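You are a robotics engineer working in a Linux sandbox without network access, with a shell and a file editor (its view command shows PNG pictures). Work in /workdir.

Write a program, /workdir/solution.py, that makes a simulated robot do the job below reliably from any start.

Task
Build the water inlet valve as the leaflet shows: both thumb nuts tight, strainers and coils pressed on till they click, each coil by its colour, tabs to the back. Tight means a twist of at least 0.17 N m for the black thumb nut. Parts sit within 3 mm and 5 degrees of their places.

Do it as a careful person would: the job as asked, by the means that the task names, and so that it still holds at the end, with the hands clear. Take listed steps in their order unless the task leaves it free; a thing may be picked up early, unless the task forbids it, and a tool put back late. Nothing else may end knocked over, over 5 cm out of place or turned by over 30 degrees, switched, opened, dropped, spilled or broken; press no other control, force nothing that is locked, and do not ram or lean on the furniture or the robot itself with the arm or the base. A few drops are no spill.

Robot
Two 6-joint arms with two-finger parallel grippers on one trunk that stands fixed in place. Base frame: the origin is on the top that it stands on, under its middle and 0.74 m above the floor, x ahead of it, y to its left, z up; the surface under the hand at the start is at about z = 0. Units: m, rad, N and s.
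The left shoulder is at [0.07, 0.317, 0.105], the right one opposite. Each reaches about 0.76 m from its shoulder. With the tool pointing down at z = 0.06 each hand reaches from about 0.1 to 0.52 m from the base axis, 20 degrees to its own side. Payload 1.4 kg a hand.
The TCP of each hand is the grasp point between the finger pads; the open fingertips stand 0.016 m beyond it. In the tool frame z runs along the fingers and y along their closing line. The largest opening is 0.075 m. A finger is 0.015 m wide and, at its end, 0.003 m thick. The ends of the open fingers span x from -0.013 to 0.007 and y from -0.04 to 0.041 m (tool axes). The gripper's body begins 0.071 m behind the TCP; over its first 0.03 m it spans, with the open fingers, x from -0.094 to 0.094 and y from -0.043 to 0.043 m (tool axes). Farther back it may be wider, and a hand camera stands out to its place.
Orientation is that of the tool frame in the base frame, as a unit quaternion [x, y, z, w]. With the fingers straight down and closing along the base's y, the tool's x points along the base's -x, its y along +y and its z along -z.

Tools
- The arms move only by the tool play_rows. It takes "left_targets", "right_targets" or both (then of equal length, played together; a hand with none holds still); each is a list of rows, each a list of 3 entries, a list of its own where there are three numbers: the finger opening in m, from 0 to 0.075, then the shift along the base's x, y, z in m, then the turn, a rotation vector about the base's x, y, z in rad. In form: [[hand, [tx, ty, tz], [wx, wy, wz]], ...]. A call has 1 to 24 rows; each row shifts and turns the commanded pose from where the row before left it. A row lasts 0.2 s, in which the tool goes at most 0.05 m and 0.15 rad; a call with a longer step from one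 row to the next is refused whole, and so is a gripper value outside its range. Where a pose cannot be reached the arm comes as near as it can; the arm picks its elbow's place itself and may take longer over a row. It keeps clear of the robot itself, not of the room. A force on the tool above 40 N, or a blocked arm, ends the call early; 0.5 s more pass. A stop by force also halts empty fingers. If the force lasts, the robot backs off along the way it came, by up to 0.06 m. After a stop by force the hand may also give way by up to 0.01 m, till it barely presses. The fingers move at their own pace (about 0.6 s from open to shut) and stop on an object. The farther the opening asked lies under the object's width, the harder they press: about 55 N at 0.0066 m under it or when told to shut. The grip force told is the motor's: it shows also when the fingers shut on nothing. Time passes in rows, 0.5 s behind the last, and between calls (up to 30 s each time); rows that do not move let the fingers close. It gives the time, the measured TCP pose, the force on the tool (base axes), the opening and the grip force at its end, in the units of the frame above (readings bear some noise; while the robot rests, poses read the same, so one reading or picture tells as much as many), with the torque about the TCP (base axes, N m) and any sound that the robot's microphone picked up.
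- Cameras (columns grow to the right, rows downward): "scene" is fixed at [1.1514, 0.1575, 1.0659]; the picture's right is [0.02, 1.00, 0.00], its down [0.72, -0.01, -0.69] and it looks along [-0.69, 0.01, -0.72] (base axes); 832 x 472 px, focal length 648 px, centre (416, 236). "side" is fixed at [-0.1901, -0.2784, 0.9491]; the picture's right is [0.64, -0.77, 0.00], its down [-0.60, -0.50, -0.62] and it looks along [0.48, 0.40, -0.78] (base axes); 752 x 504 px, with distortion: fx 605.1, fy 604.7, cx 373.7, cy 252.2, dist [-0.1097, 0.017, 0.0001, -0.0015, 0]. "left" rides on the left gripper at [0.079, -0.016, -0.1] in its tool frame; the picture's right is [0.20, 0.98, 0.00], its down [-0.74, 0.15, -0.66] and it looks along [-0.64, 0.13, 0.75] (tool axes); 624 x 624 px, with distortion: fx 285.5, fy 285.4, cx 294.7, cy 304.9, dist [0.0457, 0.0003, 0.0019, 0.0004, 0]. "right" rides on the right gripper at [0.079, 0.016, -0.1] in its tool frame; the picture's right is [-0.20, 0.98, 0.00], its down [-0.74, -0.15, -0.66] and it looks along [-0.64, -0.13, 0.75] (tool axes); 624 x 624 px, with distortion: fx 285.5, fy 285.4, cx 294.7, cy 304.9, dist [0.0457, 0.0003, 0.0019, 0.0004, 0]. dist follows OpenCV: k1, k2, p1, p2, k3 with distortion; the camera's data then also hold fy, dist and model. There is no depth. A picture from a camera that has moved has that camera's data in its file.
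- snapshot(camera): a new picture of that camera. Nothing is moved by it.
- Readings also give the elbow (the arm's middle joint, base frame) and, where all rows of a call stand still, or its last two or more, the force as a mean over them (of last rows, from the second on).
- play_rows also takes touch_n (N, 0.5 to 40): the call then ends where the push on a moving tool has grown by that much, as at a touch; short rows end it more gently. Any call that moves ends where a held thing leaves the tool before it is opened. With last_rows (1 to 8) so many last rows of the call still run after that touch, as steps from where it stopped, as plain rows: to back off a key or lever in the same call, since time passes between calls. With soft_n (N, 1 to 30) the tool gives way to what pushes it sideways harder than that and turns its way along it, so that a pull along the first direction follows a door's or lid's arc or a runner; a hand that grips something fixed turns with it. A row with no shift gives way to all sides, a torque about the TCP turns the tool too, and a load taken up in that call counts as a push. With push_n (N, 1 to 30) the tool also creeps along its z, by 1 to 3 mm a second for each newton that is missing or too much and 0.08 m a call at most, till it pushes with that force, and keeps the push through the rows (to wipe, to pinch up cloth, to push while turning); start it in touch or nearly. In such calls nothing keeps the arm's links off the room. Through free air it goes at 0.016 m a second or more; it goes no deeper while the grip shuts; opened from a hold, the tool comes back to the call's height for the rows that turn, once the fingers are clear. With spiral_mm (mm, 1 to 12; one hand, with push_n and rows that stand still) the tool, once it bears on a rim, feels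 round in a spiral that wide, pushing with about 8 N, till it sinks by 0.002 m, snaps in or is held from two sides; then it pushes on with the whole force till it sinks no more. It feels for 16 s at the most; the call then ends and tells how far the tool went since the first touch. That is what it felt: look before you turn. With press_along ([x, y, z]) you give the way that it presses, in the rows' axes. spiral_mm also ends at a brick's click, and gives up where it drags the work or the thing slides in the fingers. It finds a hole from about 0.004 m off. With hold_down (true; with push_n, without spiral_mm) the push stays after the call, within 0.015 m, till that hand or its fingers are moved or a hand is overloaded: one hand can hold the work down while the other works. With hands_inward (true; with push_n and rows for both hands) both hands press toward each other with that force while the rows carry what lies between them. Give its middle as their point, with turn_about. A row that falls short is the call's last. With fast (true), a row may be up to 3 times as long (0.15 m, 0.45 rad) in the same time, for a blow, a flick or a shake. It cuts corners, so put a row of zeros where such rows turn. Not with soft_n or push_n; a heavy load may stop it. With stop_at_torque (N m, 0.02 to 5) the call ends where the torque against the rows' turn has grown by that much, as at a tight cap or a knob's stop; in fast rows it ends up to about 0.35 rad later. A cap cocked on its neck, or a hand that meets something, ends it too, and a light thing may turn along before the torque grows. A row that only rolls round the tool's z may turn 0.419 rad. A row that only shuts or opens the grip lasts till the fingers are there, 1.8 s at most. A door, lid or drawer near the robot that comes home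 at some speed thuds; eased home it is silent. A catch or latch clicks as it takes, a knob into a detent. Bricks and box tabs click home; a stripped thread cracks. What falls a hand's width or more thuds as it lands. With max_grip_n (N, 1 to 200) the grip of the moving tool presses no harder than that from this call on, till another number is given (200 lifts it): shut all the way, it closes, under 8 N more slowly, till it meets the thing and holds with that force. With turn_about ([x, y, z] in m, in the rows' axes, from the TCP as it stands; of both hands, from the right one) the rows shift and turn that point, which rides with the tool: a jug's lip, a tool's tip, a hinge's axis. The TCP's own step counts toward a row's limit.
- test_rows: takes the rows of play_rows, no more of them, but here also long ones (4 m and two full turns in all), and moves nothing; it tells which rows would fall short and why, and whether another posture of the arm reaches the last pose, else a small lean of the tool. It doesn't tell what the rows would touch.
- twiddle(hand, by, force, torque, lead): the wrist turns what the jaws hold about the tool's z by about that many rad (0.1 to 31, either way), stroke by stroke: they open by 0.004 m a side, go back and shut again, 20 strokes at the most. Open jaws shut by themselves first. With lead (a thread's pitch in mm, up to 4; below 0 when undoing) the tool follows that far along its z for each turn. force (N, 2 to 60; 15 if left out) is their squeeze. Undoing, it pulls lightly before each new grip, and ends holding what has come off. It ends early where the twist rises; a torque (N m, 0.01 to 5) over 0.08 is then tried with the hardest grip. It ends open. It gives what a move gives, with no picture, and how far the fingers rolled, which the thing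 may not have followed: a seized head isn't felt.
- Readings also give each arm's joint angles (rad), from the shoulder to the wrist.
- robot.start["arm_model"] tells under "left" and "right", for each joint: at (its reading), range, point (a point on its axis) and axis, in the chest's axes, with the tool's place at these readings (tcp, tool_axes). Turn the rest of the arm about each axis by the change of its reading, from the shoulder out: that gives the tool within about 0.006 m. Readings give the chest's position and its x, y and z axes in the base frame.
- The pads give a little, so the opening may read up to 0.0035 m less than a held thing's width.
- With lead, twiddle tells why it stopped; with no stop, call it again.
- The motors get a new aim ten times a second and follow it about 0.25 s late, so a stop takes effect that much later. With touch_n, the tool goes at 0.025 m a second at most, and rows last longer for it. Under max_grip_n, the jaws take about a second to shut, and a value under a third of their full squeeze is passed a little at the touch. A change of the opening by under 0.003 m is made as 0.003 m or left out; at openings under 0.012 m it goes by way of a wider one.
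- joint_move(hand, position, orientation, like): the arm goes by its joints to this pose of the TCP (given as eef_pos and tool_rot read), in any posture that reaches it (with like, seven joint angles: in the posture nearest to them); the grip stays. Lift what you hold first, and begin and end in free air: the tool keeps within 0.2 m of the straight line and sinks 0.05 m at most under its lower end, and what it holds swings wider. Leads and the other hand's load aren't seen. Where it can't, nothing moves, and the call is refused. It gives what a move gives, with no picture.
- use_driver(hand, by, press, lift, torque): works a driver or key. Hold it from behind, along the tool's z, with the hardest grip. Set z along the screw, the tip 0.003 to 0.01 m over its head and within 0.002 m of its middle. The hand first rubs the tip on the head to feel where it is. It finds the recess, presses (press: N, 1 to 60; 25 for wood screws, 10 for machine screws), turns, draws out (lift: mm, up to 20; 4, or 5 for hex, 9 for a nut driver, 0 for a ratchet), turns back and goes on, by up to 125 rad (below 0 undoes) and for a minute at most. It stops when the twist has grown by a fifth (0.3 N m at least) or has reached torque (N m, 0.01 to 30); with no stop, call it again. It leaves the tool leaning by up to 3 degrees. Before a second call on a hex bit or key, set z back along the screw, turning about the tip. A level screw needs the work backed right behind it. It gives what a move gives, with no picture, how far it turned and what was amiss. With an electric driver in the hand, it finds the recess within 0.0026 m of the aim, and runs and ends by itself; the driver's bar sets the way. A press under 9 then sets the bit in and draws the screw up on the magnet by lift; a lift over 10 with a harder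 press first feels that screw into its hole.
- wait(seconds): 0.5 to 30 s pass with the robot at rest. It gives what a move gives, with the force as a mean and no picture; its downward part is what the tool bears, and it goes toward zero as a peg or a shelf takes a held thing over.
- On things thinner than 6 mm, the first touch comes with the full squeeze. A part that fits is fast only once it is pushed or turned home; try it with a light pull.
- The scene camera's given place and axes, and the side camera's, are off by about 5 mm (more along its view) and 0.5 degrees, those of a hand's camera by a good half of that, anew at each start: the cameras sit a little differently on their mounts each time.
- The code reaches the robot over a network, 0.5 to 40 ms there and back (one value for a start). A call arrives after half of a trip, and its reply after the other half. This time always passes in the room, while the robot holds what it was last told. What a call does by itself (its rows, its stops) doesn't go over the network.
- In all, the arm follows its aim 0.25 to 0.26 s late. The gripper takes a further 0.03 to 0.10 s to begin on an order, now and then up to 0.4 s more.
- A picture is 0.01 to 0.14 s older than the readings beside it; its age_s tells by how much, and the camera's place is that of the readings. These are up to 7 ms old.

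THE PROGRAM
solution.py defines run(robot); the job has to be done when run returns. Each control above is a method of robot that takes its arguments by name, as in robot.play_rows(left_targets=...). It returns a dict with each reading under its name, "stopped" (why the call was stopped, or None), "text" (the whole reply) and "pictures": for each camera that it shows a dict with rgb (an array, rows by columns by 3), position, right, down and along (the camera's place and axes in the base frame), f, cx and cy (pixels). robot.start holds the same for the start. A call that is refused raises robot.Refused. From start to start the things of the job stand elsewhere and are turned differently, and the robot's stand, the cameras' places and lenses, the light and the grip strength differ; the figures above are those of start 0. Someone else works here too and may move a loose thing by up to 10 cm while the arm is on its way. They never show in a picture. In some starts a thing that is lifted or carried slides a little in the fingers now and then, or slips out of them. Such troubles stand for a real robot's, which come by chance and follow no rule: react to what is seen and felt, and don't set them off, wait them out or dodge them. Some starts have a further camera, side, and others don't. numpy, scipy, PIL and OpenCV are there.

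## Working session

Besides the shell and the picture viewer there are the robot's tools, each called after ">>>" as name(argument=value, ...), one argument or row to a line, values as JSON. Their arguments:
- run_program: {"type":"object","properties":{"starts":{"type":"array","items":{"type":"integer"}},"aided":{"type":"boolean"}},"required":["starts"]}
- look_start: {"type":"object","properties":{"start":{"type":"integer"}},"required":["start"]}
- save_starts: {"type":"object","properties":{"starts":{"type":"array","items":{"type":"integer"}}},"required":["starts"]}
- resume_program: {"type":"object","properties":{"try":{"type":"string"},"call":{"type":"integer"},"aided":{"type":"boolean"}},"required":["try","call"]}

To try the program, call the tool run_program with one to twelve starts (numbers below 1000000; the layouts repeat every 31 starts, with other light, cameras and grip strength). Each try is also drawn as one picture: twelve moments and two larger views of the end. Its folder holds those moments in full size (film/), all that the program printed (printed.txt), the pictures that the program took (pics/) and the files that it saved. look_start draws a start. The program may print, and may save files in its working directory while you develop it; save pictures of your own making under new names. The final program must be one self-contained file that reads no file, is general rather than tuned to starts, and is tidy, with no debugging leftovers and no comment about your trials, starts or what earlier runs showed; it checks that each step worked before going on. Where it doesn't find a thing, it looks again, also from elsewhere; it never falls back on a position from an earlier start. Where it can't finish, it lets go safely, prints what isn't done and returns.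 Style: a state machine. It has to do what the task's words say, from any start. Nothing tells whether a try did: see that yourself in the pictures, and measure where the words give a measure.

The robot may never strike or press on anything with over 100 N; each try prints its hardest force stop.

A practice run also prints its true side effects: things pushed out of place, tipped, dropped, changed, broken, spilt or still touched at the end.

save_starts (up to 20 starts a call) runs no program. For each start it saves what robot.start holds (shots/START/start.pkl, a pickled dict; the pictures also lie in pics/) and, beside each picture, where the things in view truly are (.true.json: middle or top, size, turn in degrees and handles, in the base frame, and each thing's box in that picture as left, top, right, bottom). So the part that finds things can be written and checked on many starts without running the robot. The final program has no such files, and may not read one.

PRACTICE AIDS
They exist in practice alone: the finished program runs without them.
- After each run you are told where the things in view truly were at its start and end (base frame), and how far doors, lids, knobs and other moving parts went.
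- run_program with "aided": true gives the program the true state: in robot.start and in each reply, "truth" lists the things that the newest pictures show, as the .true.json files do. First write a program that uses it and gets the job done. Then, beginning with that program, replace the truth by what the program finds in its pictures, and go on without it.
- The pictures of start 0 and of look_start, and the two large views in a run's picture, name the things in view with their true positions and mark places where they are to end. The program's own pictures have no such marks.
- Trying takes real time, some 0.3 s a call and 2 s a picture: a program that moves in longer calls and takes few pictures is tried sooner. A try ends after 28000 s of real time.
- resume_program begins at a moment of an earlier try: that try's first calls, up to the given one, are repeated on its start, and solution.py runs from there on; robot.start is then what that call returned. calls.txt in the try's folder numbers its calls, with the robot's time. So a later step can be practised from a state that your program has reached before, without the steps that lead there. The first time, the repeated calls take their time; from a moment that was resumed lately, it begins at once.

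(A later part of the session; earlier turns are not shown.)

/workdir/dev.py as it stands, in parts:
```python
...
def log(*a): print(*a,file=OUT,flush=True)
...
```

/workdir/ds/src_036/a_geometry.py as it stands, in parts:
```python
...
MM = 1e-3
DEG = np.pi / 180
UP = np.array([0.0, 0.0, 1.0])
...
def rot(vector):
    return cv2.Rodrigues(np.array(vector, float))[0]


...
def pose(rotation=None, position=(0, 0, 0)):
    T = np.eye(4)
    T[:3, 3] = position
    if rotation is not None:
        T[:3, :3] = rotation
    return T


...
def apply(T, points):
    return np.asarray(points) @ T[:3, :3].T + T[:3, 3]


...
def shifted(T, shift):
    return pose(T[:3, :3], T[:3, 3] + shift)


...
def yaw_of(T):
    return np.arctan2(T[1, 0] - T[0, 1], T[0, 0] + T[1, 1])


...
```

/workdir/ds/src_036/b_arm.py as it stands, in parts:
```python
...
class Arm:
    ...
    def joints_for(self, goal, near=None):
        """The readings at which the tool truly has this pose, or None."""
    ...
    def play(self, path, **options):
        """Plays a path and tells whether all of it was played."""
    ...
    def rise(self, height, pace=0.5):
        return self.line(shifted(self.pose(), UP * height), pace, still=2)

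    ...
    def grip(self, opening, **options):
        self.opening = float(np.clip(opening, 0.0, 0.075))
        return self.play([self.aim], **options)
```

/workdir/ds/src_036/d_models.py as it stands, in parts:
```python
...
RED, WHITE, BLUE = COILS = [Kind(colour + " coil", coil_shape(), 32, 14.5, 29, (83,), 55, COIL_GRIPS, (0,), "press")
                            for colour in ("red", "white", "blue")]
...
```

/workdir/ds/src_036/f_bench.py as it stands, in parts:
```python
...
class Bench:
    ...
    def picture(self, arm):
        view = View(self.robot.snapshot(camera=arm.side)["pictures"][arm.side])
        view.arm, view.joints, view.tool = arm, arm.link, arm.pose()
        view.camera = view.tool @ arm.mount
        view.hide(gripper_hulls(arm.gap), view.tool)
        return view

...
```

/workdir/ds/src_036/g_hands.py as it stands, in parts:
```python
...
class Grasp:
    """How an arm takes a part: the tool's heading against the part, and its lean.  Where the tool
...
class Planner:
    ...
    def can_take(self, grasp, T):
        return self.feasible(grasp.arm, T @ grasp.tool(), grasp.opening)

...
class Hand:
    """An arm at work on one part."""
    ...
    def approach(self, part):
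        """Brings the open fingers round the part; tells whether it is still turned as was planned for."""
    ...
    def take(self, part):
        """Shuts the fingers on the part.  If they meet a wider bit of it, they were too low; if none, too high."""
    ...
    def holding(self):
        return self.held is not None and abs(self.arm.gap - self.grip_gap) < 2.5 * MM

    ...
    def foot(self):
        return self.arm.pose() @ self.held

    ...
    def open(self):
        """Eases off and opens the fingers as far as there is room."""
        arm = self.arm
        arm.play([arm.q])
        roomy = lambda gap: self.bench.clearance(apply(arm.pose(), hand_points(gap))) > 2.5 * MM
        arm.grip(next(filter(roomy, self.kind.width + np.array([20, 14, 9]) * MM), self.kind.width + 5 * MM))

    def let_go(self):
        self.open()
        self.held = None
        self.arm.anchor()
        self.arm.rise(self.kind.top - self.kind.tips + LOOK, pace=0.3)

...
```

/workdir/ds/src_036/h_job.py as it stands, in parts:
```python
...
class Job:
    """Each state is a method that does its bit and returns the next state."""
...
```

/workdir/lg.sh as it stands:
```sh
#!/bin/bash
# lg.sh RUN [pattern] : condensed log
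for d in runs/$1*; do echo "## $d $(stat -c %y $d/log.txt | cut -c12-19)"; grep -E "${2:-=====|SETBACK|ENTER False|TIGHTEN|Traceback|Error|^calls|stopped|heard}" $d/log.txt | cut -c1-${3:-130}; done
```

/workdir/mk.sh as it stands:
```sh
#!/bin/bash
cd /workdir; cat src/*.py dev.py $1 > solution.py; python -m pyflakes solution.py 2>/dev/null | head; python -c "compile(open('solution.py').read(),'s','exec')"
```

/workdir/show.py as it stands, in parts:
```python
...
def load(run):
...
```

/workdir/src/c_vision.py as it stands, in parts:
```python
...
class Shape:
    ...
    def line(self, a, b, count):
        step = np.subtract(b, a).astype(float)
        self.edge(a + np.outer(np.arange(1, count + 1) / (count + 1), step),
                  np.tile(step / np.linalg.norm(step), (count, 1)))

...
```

```bash
cd /workdir && cat > x12.py <<'E'
def experiment(R):
    j=Job(R); b=j.bench; s=j.wake
    while s!=j.choose: s=s()
    part=[p for p in b.parts if p.kind is RED][0]; arm=b.builder
    def tell(*w):
        b.picture(arm); T=arm.pose()
        log(' @',*w,'pic',NPIC[0],'tcp',T[:3,3]*1e3,'z-axis',T[:2,2],'gap',arm.gap,'F',arm.force,'M',arm.torque,[(t['name'][:3],round(t['centre'][2]*1e3),t['tilt'],t['yaw']) for t in R.truth if 'coil' in t['name']])
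    def grab(heading,lean):
        g=Grasp(arm,RED,heading-yaw_of(part.pose),lean); log(' @ grab',heading,lean,j.planner.can_take(g,part.upright))
        h=Hand(b,g); h.approach(part); h.take(part); tell('taken'); return h
    def claw():
        heading=next(x*DEG for x in (25,30,20,35,40,45) if j.planner.can_take(Grasp(arm,RED,x*DEG-yaw_of(part.pose),-.95),part.upright) or x==45)
        h=grab(heading,-.76); T0=arm.pose(); spur=apply(T0,[-.085,0,-.05]); ax=T0[:3,1]
        at=lambda k:shifted(pose(rot(ax*.05*k),spur)@shifted(T0,-spur),-UP*2*MM*k)
        for k in range(1,10):
            ok=arm.play([arm.joints_for(at(k),arm.q)]*3); tell('claw',k,ok)
            if not ok or not h.holding(): break
        arm.line(T0,.3); return h
    def rock():
        h=grab(22*DEG,0); T0=arm.pose(); foot=h.foot()[:3,3]
        arm.rise(12*MM); tell('up'); R.wait(seconds=30); tell('waited')
        for a in (.15,-.15,.3,-.3,.45,-.45):
            ok=arm.line(pose(rot([a,0,0]),foot+UP*2*MM)@shifted(T0,-foot),.5,still=2); tell('rock',a,ok)
            if not h.holding(): break
        arm.line(T0,.3); return h
    for f in (claw,rock)[::1 if R.start['pictures']['scene']['position'][0]*1e4%2<1 else -1]:
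        try:
            h=f(); arm.rise(20*MM); tell('test'); arm.rise(-20*MM); h.let_go()
        except Exception: log(traceback.format_exc()); arm.grip(.05); arm.rise(.04)
E
./mk.sh x12.py; sleep 420; ls runs/*/first.pkl | wc -l; tail -3 t107.log; python - <<'E'
import pickle
for s in (2,33): print(pickle.load(open(f'/workdir/shots/{s}/start.pkl','rb'))['pictures']['scene']['position'][0]*1e4%2)
print(pickle.load(open('/workdir/runs/036_start312/rec00.pkl','rb'))[2]['pictures']['scene']['position'][0]*1e4%2)
E
```

```text
41
    elif REC[-1][0]=='fits': FITS=REC.pop()[2]
         ~~~^^^^
IndexError: list index out of range
1.0
0.0
1.0
```

>>> run_program(
  starts=[2,33],
  aided=true,
)

```text
start 2: the program ran to its end; ended at 310 s after 193 calls; force stops 0; side effects: none; picture: runs/037_start2/film.png
truly, at the start (base frame, m): valve body middle [0.261, -0.078, 0.033], turned 34.0 degrees; diaphragm middle [0.161, 0.357, 0.007], turned -80.0 degrees; guide tube middle [0.276, 0.28, 0.027], turned -90.0 degrees; diaphragm middle [0.208, 0.379, 0.007], turned 167.0 degrees; guide tube middle [0.276, 0.21, 0.027], turned -90.0 degrees; diaphragm middle [0.206, 0.14, 0.011], turned -90.0 degrees; guide tube middle [0.276, 0.14, 0.027], turned -90.0 degrees; clamp plate middle [0.304, -0.35, 0.018], turned -90.0 degrees; black thumb nut middle [0.371, -0.29, 0.011], turned -90.0 degrees; strainer middle [0.346, 0.225, 0.013], turned -90.0 degrees; black thumb nut middle [0.371, -0.37, 0.011], turned -90.0 degrees; strainer middle [0.346, 0.155, 0.013], turned -90.0 degrees; red coil middle [0.149, -0.4, 0.02], turned 150.0 degrees; white coil middle [0.222, -0.447, 0.019], turned -108.0 degrees; blue coil middle [0.21, -0.278, 0.019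], turned -90.0 degrees; coil tray middle [0.284, -0.35, 0.008], turned -90.0 degrees
truly, at the end (base frame, m): valve body middle [0.261, -0.078, 0.033], turned 34.0 degrees; diaphragm middle [0.161, 0.357, 0.007], turned -80.0 degrees; guide tube middle [0.276, 0.28, 0.027], turned -90.0 degrees; diaphragm middle [0.208, 0.379, 0.007], turned 167.0 degrees; guide tube middle [0.276, 0.21, 0.027], turned -90.0 degrees; diaphragm middle [0.206, 0.14, 0.011], turned -90.0 degrees; guide tube middle [0.276, 0.14, 0.027], turned -90.0 degrees; clamp plate middle [0.287, -0.344, 0.018], turned -88.0 degrees; black thumb nut middle [0.355, -0.28, 0.011], turned -85.0 degrees; strainer middle [0.346, 0.225, 0.013], turned -90.0 degrees; black thumb nut middle [0.354, -0.363, 0.011], turned -87.0 degrees; strainer middle [0.346, 0.155, 0.013], turned -90.0 degrees; red coil middle [0.128, -0.404, 0.021], turned 152.0 degrees; white coil middle [0.207, -0.446, 0.019], turned -106.0 degrees; blue coil middle [0.189, -0.277, 0.019], turned -88.0 degrees; coil tray middle [0.262, -0.35, 0.008], turned -88.0 degrees

start 33: the program ran to its end; ended at 232 s after 169 calls; force stops 0; side effects: valve tray b is still touched; picture: runs/037_start33/film.png
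truly, at the start (base frame, m): valve body middle [0.261, -0.078, 0.033], turned 34.0 degrees; diaphragm middle [0.161, 0.357, 0.007], turned -80.0 degrees; guide tube middle [0.276, 0.28, 0.027], turned -90.0 degrees; diaphragm middle [0.208, 0.379, 0.007], turned 167.0 degrees; guide tube middle [0.276, 0.21, 0.027], turned -90.0 degrees; diaphragm middle [0.206, 0.14, 0.011], turned -90.0 degrees; guide tube middle [0.276, 0.14, 0.027], turned -90.0 degrees; clamp plate middle [0.304, -0.35, 0.018], turned -90.0 degrees; black thumb nut middle [0.371, -0.29, 0.011], turned -90.0 degrees; strainer middle [0.346, 0.225, 0.013], turned -90.0 degrees; black thumb nut middle [0.371, -0.37, 0.011], turned -90.0 degrees; strainer middle [0.346, 0.155, 0.013], turned -90.0 degrees; red coil middle [0.149, -0.4, 0.02], turned 150.0 degrees; white coil middle [0.222, -0.447, 0.019], turned -108.0 degrees; blue coil middle [0.21, -0.278, 0.019], turned -90.0 degrees; coil tray middle [0.284, -0.35, 0.008], turned -90.0 degrees
truly, at the end (base frame, m): valve body middle [0.261, -0.078, 0.033], turned 34.0 degrees; guide tube middle [0.276, 0.28, 0.027], turned -90.0 degrees; diaphragm middle [0.208, 0.379, 0.007], turned 167.0 degrees; guide tube middle [0.276, 0.21, 0.027], turned -90.0 degrees; diaphragm middle [0.206, 0.14, 0.011], turned -90.0 degrees; guide tube middle [0.276, 0.14, 0.027], turned -90.0 degrees; clamp plate middle [0.307, -0.353, 0.018], turned -92.0 degrees; black thumb nut middle [0.378, -0.296, 0.011], turned -93.0 degrees; strainer middle [0.346, 0.225, 0.013], turned -90.0 degrees; strainer middle [0.346, 0.155, 0.013], turned -90.0 degrees; red coil middle [0.145, -0.401, 0.021], turned 148.0 degrees; white coil middle [0.221, -0.448, 0.019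], turned -109.0 degrees; blue coil middle [0.214, -0.278, 0.019], turned -92.0 degrees; coil tray middle [0.282, -0.356, 0.008], turned -92.0 degrees; seal tray middle [0.284, 0.21, 0.007], turned -90.0 degrees
```

```bash
cd /workdir; ./lg.sh 037 "^ @|SETBACK|Error|stopped" 235 | sed 's/  */ /g'
```

```text
## runs/037_start2 22:22:04
 @ grab 0.3839724354387525 0 True
 @ taken pic 32 tcp [ 158.9 -401.15 36.5 ] z-axis [ 0. -0.] gap 0.0312 F [0. 1.6 1.7] M [-0.62 -0.26 0.22] [('red', 20, 1, 150.0), ('whi', 19, 0, -108.0), ('blu', 19, 0, -90.0), ('coi', 8, 0, -90.0)]
 @ up pic 33 tcp [ 158.44 -400.87 43.6 ] z-axis [0. 0.] gap 0.0308 F [-0.6 0.8 -4.8] M [-0.16 0.03 -0.02] [('red', 27, 2, 150.0), ('whi', 23, 1, -108.0), ('blu', 24, 1, -90.0), ('coi', 11, 1, -90.0)]
 @ waited pic 34 tcp [ 158.44 -400.87 43.6 ] z-axis [0. 0.] gap 0.0308 F [-0.6 0.8 -4.8] M [-0.16 0.03 -0.02] [('red', 27, 2, 150.0), ('whi', 23, 1, -108.0), ('blu', 23, 1, -90.0), ('coi', 11, 1, -90.0)]
 @ rock 0.15 True pic 35 tcp [ 163.73 -419.52 38.99] z-axis [0.01 0.07] gap 0.0312 F [-0.3 0.9 -0.3] M [-0.63 -0.18 -0.05] [('red', 22, 1, 151.0), ('whi', 19, 1, -107.0), ('blu', 22, 1, -89.0), ('coi', 10, 1, -89.0)]
 @ rock -0.15 True pic 36 tcp [ 156.62 -387.31 36.93] z-axis [ 0. -0.09] gap 0.0315 F [ 0.7 -0.6 1.7] M [0.4 0.32 0.1 ] [('red', 21, 1, 150.0), ('whi', 19, 0, -108.0), ('blu', 19, 0, -90.0), ('coi', 8, 0, -90.0)]
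 @ rock 0.3 True pic 37 tcp [ 165.17 -427.83 38.93] z-axis [0.02 0.2 ] gap 0.0323 F [0.1 0.8 3.6] M [-0.54 -0.12 -0.25] [('red', 20, 0, 155.0), ('whi', 19, 0, -103.0), ('blu', 19, 0, -85.0), ('coi', 8, 0, -85.0)]
 @ rock -0.3 True pic 38 tcp [ 155.29 -386.79 38.51] z-axis [-0.01 -0.25] gap 0.0327 F [1.1 0.4 6.8] M [0.37 0.31 0.17] [('red', 21, 1, 157.0), ('whi', 19, 0, -101.0), ('blu', 19, 0, -83.0), ('coi', 8, 0, -83.0)]
 @ rock 0.45 True pic 39 tcp [ 164.49 -428.66 41.48] z-axis [0.01 0.37] gap 0.0331 F [ 2. -2.4 8.6] M [-0.52 -0.07 -0.23] [('red', 20, 0, 158.0), ('whi', 19, 0, -100.0), ('blu', 19, 0, -82.0), ('coi', 8, 0, -82.0)]
 @ rock -0.45 False pic 40 tcp [ 154.78 -392.17 41.59] z-axis [-0.1 -0.32] gap 0.0319 F [ 5.9 -3. 9.3] M [0.86 0.47 0.09] [('red', 21, 1, 159.0), ('whi', 19, 0, -99.0), ('blu', 19, 0, -81.0), ('coi', 8, 0, -81.0)]
 @ test pic 41 tcp [ 146.64 -399.65 46.07] z-axis [-0.02 -0.06] gap 0.03 F [-3.5 0.9 -7.1] M [0.1 0.18 0.15] [('red', 25, 2, 155.0), ('whi', 22, 1, -103.0), ('blu', 22, 1, -85.0), ('coi', 10, 1, -85.0)]
 @ grab 0.4363323129985824 -0.76 True
 @ taken pic 44 tcp [ 148.75 -396.87 36.66] z-axis [-0.61 -0.33] gap 0.0312 F [0. 0.6 0.8] M [-0.03 -0.15 0.18] [('red', 20, 2, 153.0), ('whi', 19, 0, -105.0), ('blu', 19, 0, -87.0), ('coi', 8, 0, -87.0)]
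 @ claw 1 True pic 45 tcp [ 149.2 -396.85 36.52] z-axis [-0.62 -0.34] gap 0.0312 F [-5.1 0.2 0.8] M [ 0. -0.33 0.31] [('red', 20, 2, 153.0), ('whi', 19, 0, -105.0), ('blu', 19, 0, -87.0), ('coi', 8, 0, -87.0)]
 @ claw 2 True pic 46 tcp [ 153.44 -395.98 36.59] z-axis [-0.64 -0.34] gap 0.0312 F [-7. -3.1 4.3] M [ 0.63 -1.14 0.21] [('red', 20, 2, 152.0), ('whi', 19, 0, -106.0), ('blu', 19, 0, -88.0), ('coi', 8, 0, -88.0)]
 @ claw 3 True pic 47 tcp [ 160.42 -393.78 36.82] z-axis [-0.64 -0.35] gap 0.0312 F [-7.8 -3.1 8.3] M [ 1.42 -2.63 0.37] [('red', 20, 2, 152.0), ('whi', 19, 0, -106.0), ('blu', 19, 0, -88.0), ('coi', 8, 0, -88.0)]
 @ claw 4 True pic 48 tcp [ 168.43 -390.39 37.09] z-axis [-0.65 -0.34] gap 0.0312 F [-7.2 -2.6 12.6] M [ 2.1 -3.8 0.56] [('red', 20, 2, 151.0), ('whi', 19, 0, -107.0), ('blu', 19, 0, -89.0), ('coi', 8, 0, -89.0)]
 @ claw 5 True pic 49 tcp [ 174.35 -387.66 37.56] z-axis [-0.66 -0.34] gap 0.0312 F [-6. -2.3 17.5] M [ 2.47 -4.5 0.42] [('red', 21, 1, 151.0), ('whi', 19, 0, -107.0), ('blu', 19, 0, -89.0), ('coi', 8, 0, -89.0)]
 @ claw 6 True pic 50 tcp [ 175.36 -385.22 41.05] z-axis [-0.69 -0.34] gap 0.0312 F [-3.2 -1.7 17.2] M [ 2.61 -4.5 0.18] [('red', 21, 1, 151.0), ('whi', 19, 0, -107.0), ('blu', 19, 0, -89.0), ('coi', 8, 0, -89.0)]
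 [184 t=297.2] play_rows {} stopped in row 3 (right hand): the held thing left the tool; the commanded pose is now the measured one ['stopped in row 3 (right hand): the held thing left the tool; the commanded pose is now the measured
 @ claw 7 False pic 51 tcp [ 163.08 -390.84 63.65] z-axis [-0.79 -0.42] gap 0.0 F [-0.3 0.1 1.2] M [ 0.11 -0.44 0.03] [('red', 21, 1, 151.0), ('whi', 19, 0, -107.0), ('blu', 19, 0, -89.0), ('coi', 8, 0, -89.0)]
 @ test pic 52 tcp [ 147.54 -398.05 67.08] z-axis [-0.62 -0.35] gap 0.0 F [ 1.4 -0.1 -0.6] M [-0.02 -0.06 -0.01] [('red', 21, 1, 151.0), ('whi', 19, 0, -107.0), ('blu', 19, 0, -89.0), ('coi', 8, 0, -89.0)]
## runs/037_start33 22:19:34
 @ grab 0.4363323129985824 -0.76 True
 @ taken pic 33 tcp [ 165.47 -397.22 35.88] z-axis [-0.63 -0.3 ] gap 0.0312 F [-0.8 -0.3 0.5] M [-0.27 -0.07 0.26] [('red', 20, 1, 150.0), ('whi', 19, 0, -108.0), ('blu', 19, 0, -90.0), ('coi', 8, 0, -90.0)]
 @ claw 1 True pic 34 tcp [ 165.95 -396.84 35.94] z-axis [-0.65 -0.31] gap 0.031 F [-6.4 0.1 1.5] M [ 0.02 -0.37 0.36] [('red', 20, 2, 150.0), ('whi', 19, 0, -108.0), ('blu', 19, 0, -90.0), ('coi', 8, 0, -90.0)]
 @ claw 2 True pic 35 tcp [ 172.67 -397.42 35.95] z-axis [-0.65 -0.31] gap 0.031 F [-7. -1.1 3.7] M [ 0.56 -1.25 0.34] [('red', 20, 2, 149.0), ('whi', 19, 0, -109.0), ('blu', 19, 0, -91.0), ('coi', 8, 0, -91.0)]
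 @ claw 3 True pic 36 tcp [ 177.53 -394.02 36.26] z-axis [-0.66 -0.3 ] gap 0.0312 F [-6.6 -3.4 8.4] M [ 1.58 -2.64 0.21] [('red', 20, 2, 149.0), ('whi', 19, 0, -109.0), ('blu', 19, 0, -91.0), ('coi', 8, 0, -91.0)]
 @ claw 4 True pic 37 tcp [ 185.56 -391.39 36.77] z-axis [-0.67 -0.3 ] gap 0.0312 F [-7.3 -2.6 10.9] M [ 1.91 -3.56 0.32] [('red', 20, 1, 148.0), ('whi', 19, 0, -110.0), ('blu', 19, 0, -92.0), ('coi', 8, 0, -92.0)]
 @ claw 5 True pic 38 tcp [ 193.33 -388.39 37. ] z-axis [-0.67 -0.3 ] gap 0.0312 F [-6.7 -2.9 15.9] M [ 2.46 -4.72 0.53] [('red', 20, 1, 148.0), ('whi', 19, 0, -110.0), ('blu', 19, 0, -92.0), ('coi', 8, 0, -92.0)]
 @ claw 6 True pic 39 tcp [ 196.48 -386.1 38.67] z-axis [-0.7 -0.3] gap 0.0312 F [-5.6 -2.4 17.2] M [ 2.63 -4.87 0.29] [('red', 20, 1, 148.0), ('whi', 19, 0, -110.0), ('blu', 19, 0, -92.0), ('coi', 8, 0, -92.0)]
 @ claw 7 True pic 40 tcp [ 197.5 -384.58 42.94] z-axis [-0.73 -0.31] gap 0.031 F [-1.4 -2.4 20. ] M [ 2.64 -4.63 0.01] [('red', 21, 1, 148.0), ('whi', 19, 0, -110.0), ('blu', 19, 0, -92.0), ('coi', 8, 0, -92.0)]
 [155 t=223.9] play_rows {} stopped in row 2 (right hand): the held thing left the tool; the commanded pose is now the measured one ['right hand out of reach, approached as far as the arm can: row 1 (row 1: joint 4 at its end (1 is a
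 @ claw 8 False pic 41 tcp [ 175.42 -390.67 64.63] z-axis [-0.82 -0.38] gap 0.0 F [ 4.8 -0.3 1.2] M [ 0.13 -0.24 -0.06] [('red', 21, 1, 148.0), ('whi', 19, 0, -109.0), ('blu', 19, 0, -92.0), ('coi', 8, 0, -92.0)]
 @ test pic 42 tcp [ 175.16 -390.67 64.77] z-axis [-0.82 -0.38] gap 0.0 F [ 4.8 -0.8 -0.8] M [ 0.15 -0.24 -0.11] [('red', 21, 1, 148.0), ('whi', 19, 0, -109.0), ('blu', 19, 0, -92.0), ('coi', 8, 0, -92.0)]
 @ grab 0.3839724354387525 0 False
 raise Setback(f"the {arm.side} arm was stopped on its way")
<run_path>.Setback: the right arm was stopped on its way
```

```bash
cd /workdir && ls && wc -l src/*.py && cat mk.sh && cat src/h_job.py
```

```text
a.txt
b.txt
body.pkl
cal.pkl
cal6.pkl
calls.py
cheat.py
crop.py
det.pkl
dev.py
ds
dsl.py
dump.py
e1.py
e2.py
e3.py
e4.py
e5.py
e6.py
e7.py
ed.py
exp
hy.pkl
lg.sh
lib.py
mk.sh
mkresume.py
mont.py
o0.txt
o1.txt
pics
plot.py
poses.pkl
rp.py
runs
shots
show.py
smoke.py
solution.py
src
start0
sv.py
t1.py
t10.py
t100.py
t101.py
t102.py
t103.py
t104.py
t105.py
t106.py
t107.log
t107.py
t11.py
t12.py
t13.py
t14.py
t15.py
t16.py
t17.py
t18.py
t19.py
t2.py
t20.py
t21.py
t22.py
t23.py
t24.py
t25.py
t26.py
t27.py
t28.py
t29.py
t3.py
t30.py
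t31.py
t32.py
t33.py
t34.py
t35.py
t36.py
t37.py
t38.py
t39.py
t4.py
t40.py
t41.py
t42.py
t43.py
t44.py
t45.py
t46.py
t47.py
t48.py
t49.py
t5.py
t50.py
t51.py
t52.py
t53.py
t54.py
t55.py
t56.py
t57.py
t58.py
t59.py
t6.py
t60.py
t61.py
t62.py
t63.py
t64.py
t65.py
t66.py
t67.py
t68.py
t69.py
t7.py
t70.py
t71.py
t72.py
t73.py
t74.py
t75.py
t76.py
t77.py
t78.py
t79.py
t8.py
t80.py
t81.py
t82.py
t83.out
t83.py
t9.py
t90.py
t91.py
t92.py
t93.out
t93.py
t94.py
t95.py
t96.py
t97.py
t98.py
t99.py
truth.py
v
x1.py
x10.py
x11.py
x12.py
x2.py
x3.py
x4.py
x5.py
x6.py
x7.py
x8.py
x9.py
    96 src/a_geometry.py
   276 src/b_arm.py
   312 src/c_vision.py
   239 src/d_models.py
   214 src/e_search.py
   362 src/f_bench.py
   601 src/g_hands.py
   260 src/h_job.py
  2360 total
#!/bin/bash
cd /workdir; cat src/*.py dev.py $1 > solution.py; python -m pyflakes solution.py 2>/dev/null | head; python -c "compile(open('solution.py').read(),'s','exec')"


# --------------------------------------------------------------------------- the state machine

class Job:
    """Each state is a method that does its bit and returns the next state."""

    PATIENCE = 10  # setbacks that one step may have

    def __init__(self, robot):
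        self.bench = Bench(robot)
        self.planner = Planner(self.bench)
        self.views = []
        self.seat = None       # the step at hand
        self.fittings = None   # how the builder can bring a part into that seat
        self.part = self.hand = None
        self.place = None      # where the part is put down, unless it goes straight into the seat
        self.rest = None       # where it has come to rest in the seat
        self.fastened = False  # it has clicked, or it is tight
        self.unchecked = False  # a part may be in or on the seat
        self.spot = None       # where a part was lost
        self.setbacks = self.rounds = 0

    def run(self):
        state = self.wake
        while state is not None:
            try:
                state = state()
            except (Setback, self.bench.robot.Refused, ArithmeticError, ValueError) as setback:
                print(f"Setback: {setback}.")
                self.setbacks += 1
                endings = [self.give_up, self.withdraw, self.report]
                state = ([self.recover] * self.PATIENCE + endings)[self.setbacks - 1]

    # Getting to know the bench.

    def wake(self):
        bench = self.bench
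        for arm in bench.arms:
            bench.calibrate_mount(arm, bench.robot.start["pictures"][arm.side])
            bench.park(arm)
        return self.survey

    def survey(self):
        self.views = self.bench.survey()
        return self.calibrate

    def calibrate(self):
        bench = self.bench
        guess = bench.find_valve(self.views)
        if guess is None:
            raise Setback("the valve is not to be seen")
        bench.builder, bench.helper = sorted(bench.arms, key=lambda arm: apart(arm.base, guess[:3, 3]))
        bench.valve = None
        bench.valve = bench.calibrate_joints(bench.builder, guess)
        bench.calibrate_joints(bench.helper, bench.valve)
        for view in self.views:
            view.camera = view.arm.pose(view.joints) @ view.arm.mount
        bench.trays = find_trays(self.views, bench)
        bench.parts = find_parts(self.views, bench)
        self.seat, self.setbacks = bench.seats[0], 0
        return self.choose if self.all_found() else self.search

    def all_found(self):
        return not any(self.bench.lacks(kind, self.bench.parts) for kind in KINDS)

    def search(self):
        """Looks for loose parts where one was lost and, if any is still lacking, everywhere."""
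        bench, name, spot, self.spot = self.bench, self.seat.kind.name, self.spot, None
        older = bench.parts if spot is None else sorted(bench.parts, key=lambda part: -apart(part.position, spot))
        views = bench.survey(spot)
        if spot is None:
            bench.trays = find_trays(views, bench)
        if spot is None or bench.over_valve(spot, 0.05):
            views += bench.survey_valve()
        bench.note(with_fallen(find_parts(views, bench, name), views, bench, name), older)
        return self.choose if spot is None or self.all_found() else self.search

    # One step of the leaflet.

    def choose(self):
        """Picks a part for the seat at hand and the way to get at it; three vain grasps call for a drag."""
        bench = self.bench
        self.hand = self.place = None
        self.rounds += 1
        if self.rounds > 2 * self.PATIENCE:
            return self.give_up
        parts = [part for part in bench.parts if part.kind.name == self.seat.kind.name]
        if not parts:
            raise Setback(f"no {self.seat.kind.name} is to be seen")
        self.fittings = self.planner.fittings(self.seat)
        on_valve = [part for part in parts if bench.over_valve(part.position)]
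        parts = on_valve or sorted(parts, key=lambda part: apart(part.position, bench.builder.base))
        ways = [(self.plan_grasp, self.pick), (self.planner.poke, self.drag)] if self.fittings else []
        if len(parts[0].spurned) % 4 == 3:
            ways.reverse()
        for (plan, state), self.part in product(ways, parts):
            grasp = plan(self.part)
            if grasp is not None:
                self.hand = Hand(bench, grasp)
                return state
        raise Setback(f"no {self.seat.kind.name} can be brought to its seat")

    def plan_grasp(self, part):
        """A grasp that takes the part straight into the seat, or else to a place on the way; or None."""
        direct = None if part.kind.fallen else self.planner.direct(part, self.fittings)
        if direct is not None:
            return direct
        grasp = self.planner.any_grasp(part)
        self.place = grasp and self.planner.staging(grasp, part, self.fittings)
        return None if self.place is None else grasp

    def drag(self):
        """A part that lies too close to something for the fingers is drawn clear and looked for anew."""
        self.part.doubted = True
        self.part.spurned.append(self.hand.grasp)
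        if self.hand.approach(self.part):
            self.hand.drag(self.part)
        self.hand, self.spot = None, self.part.position
        return self.search

    def pick(self):
        hand, part = self.hand, self.part
        self.fastened, part.doubted = False, True
        part.spurned.append(hand.grasp)
        if not hand.approach(part):
            part.doubted, part.spurned = False, []
            return self.choose
        hand.take(part)
        self.bench.parts.remove(part)
        self.rest = self.bench.valve @ self.seat.pose(0, NUT.seated + NUT.slide)
        if part.kind is NUT and np.linalg.norm(part.position - self.rest[:3, 3] + UP * 3 * MM) < 6 * MM:
            self.rest[:2, 3] = part.position[:2]
            return self.screw
        hand.lift()
        return self.insert if self.place is None else self.put_aside if part.kind.fallen else self.hand_over

    def hand_over(self):
        """A fallen part that is let go settles by itself, so it has to be looked for."""
        placed = self.hand.set_down(self.place)
        if self.hand.kind.fallen:
            self.hand, self.spot = None, placed[:3, 3]
            return self.search
        self.bench.parts.append(Part(self.seat.kind, placed))
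        return self.choose

    def insert(self):
        self.rest = self.hand.insert(self.seat, self.fittings[self.hand.grasp.heading][1])
        return {"lay": self.release, "press": self.press, "screw": self.screw}[self.seat.kind.fasten]

    def press(self):
        """A coil is pressed on as it is held; round a strainer, the fingertips would bear on the port."""
        self.fastened = self.seat.kind in COILS and self.hand.press()
        return self.release if self.fastened else self.press_on_top

    def press_on_top(self):
        self.hand.get_on_top(self.rest)
        self.fastened = self.hand.press()
        if not self.fastened:
            raise Setback(f"the {self.seat} does not click")
        return self.release

    def screw(self):
        self.fastened = self.hand.screw(self.rest)
        return self.release

    def release(self):
        self.hand.let_go()
        return self.check

    def check(self):
        if not self.is_done(self.bench.in_seat(self.seat, self.bench.picture(self.hand.arm))):
            raise Setback(f"the {self.seat} is not home")
        return self.tick_off

    def is_done(self, T):
        return T is not None and self.seat.holds(T) and (self.fastened or self.seat.kind.fasten == "lay")

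    def tick_off(self):
        self.seat.done, self.hand = True, None
        self.fastened = self.unchecked = False
        self.setbacks = self.rounds = 0
        waiting = [seat for seat in self.bench.seats if not seat.done]
        if waiting:
            self.seat = waiting[0]
            return self.choose
        return self.withdraw

    # Setbacks and endings.

    def recover(self):
        """A part that is still held gets another go, or is put down to be taken anew."""
        bench, hand = self.bench, self.hand
        if self.seat is None:
            return self.survey
        if hand is not None and hand.holding() and not self.fastened:
            hand.lift()
            if bench.valve_lost:
                bench.refind_valve()
                return self.put_aside
            return self.insert if self.place is None and self.setbacks % 2 else self.put_aside
        if hand is not None:
            self.hand, self.spot = None, hand.arm.pose()[:3, 3]
            self.unchecked = bench.over_valve(self.spot, 0.03)
            hand.let_go()
        if bench.valve_lost:
            bench.refind_valve()
        return self.inspect if self.unchecked else self.search

    def put_aside(self):
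        self.fittings = self.planner.fittings(self.seat)
        self.place = self.planner.staging(self.hand.grasp, self.part, self.fittings)
        if self.place is None:
            raise Setback(f"there is no room to put the {self.seat.kind.name} down")
        return self.hand_over

    def inspect(self):
        """Takes a close look at the seat: its part may be home, sit askew or be missing."""
        bench, seat, kind = self.bench, self.seat, self.seat.kind
        bench.parts = [part for part in bench.parts if not bench.over_valve(part.position)]
        self.fittings = self.planner.fittings(seat)
        headings = sorted(self.fittings, key=lambda heading: self.fittings[heading][0])
        seen = None
        for heading, height in zip(headings * 2, (LOOK / 2, LOOK)):
            over = seat.pose(self.fittings[heading][1], kind.mouths[0] + kind.top - kind.tips + height)
            tool = bench.valve @ over @ Grasp(bench.builder, kind, heading).tool()
            bench.travel(bench.builder, bench.builder.reaching(tool))
            T = bench.in_seat(seat, bench.picture(bench.builder))
            if self.is_done(T):
                return self.tick_off
            seen = seen if T is None else T
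        self.unchecked = False
        if seen is None:
            return self.tick_off if self.fastened else self.search
        bench.parts.append(Part(kind, bench.valve @ seen))
        return self.choose

    def give_up(self):
        """Puts down what is held, on the bare table if there is room."""
        hand = self.hand
        if hand is not None and hand.holding() and not self.fastened:
            hand.lift()
            self.put_aside()
            self.hand_over()
        return self.withdraw

    def withdraw(self):
        if self.hand is not None and self.hand.held is not None:
            self.hand.let_go()
        if self.bench.active is not None:
            self.bench.park(self.bench.active)
        return self.report

    def report(self):
        missing = [str(seat) for seat in self.bench.seats if not seat.done]
        print("Not done: " + ", ".join(missing) + "." if missing else "The valve is built.")


def run(robot):
    Job(robot).run()
```

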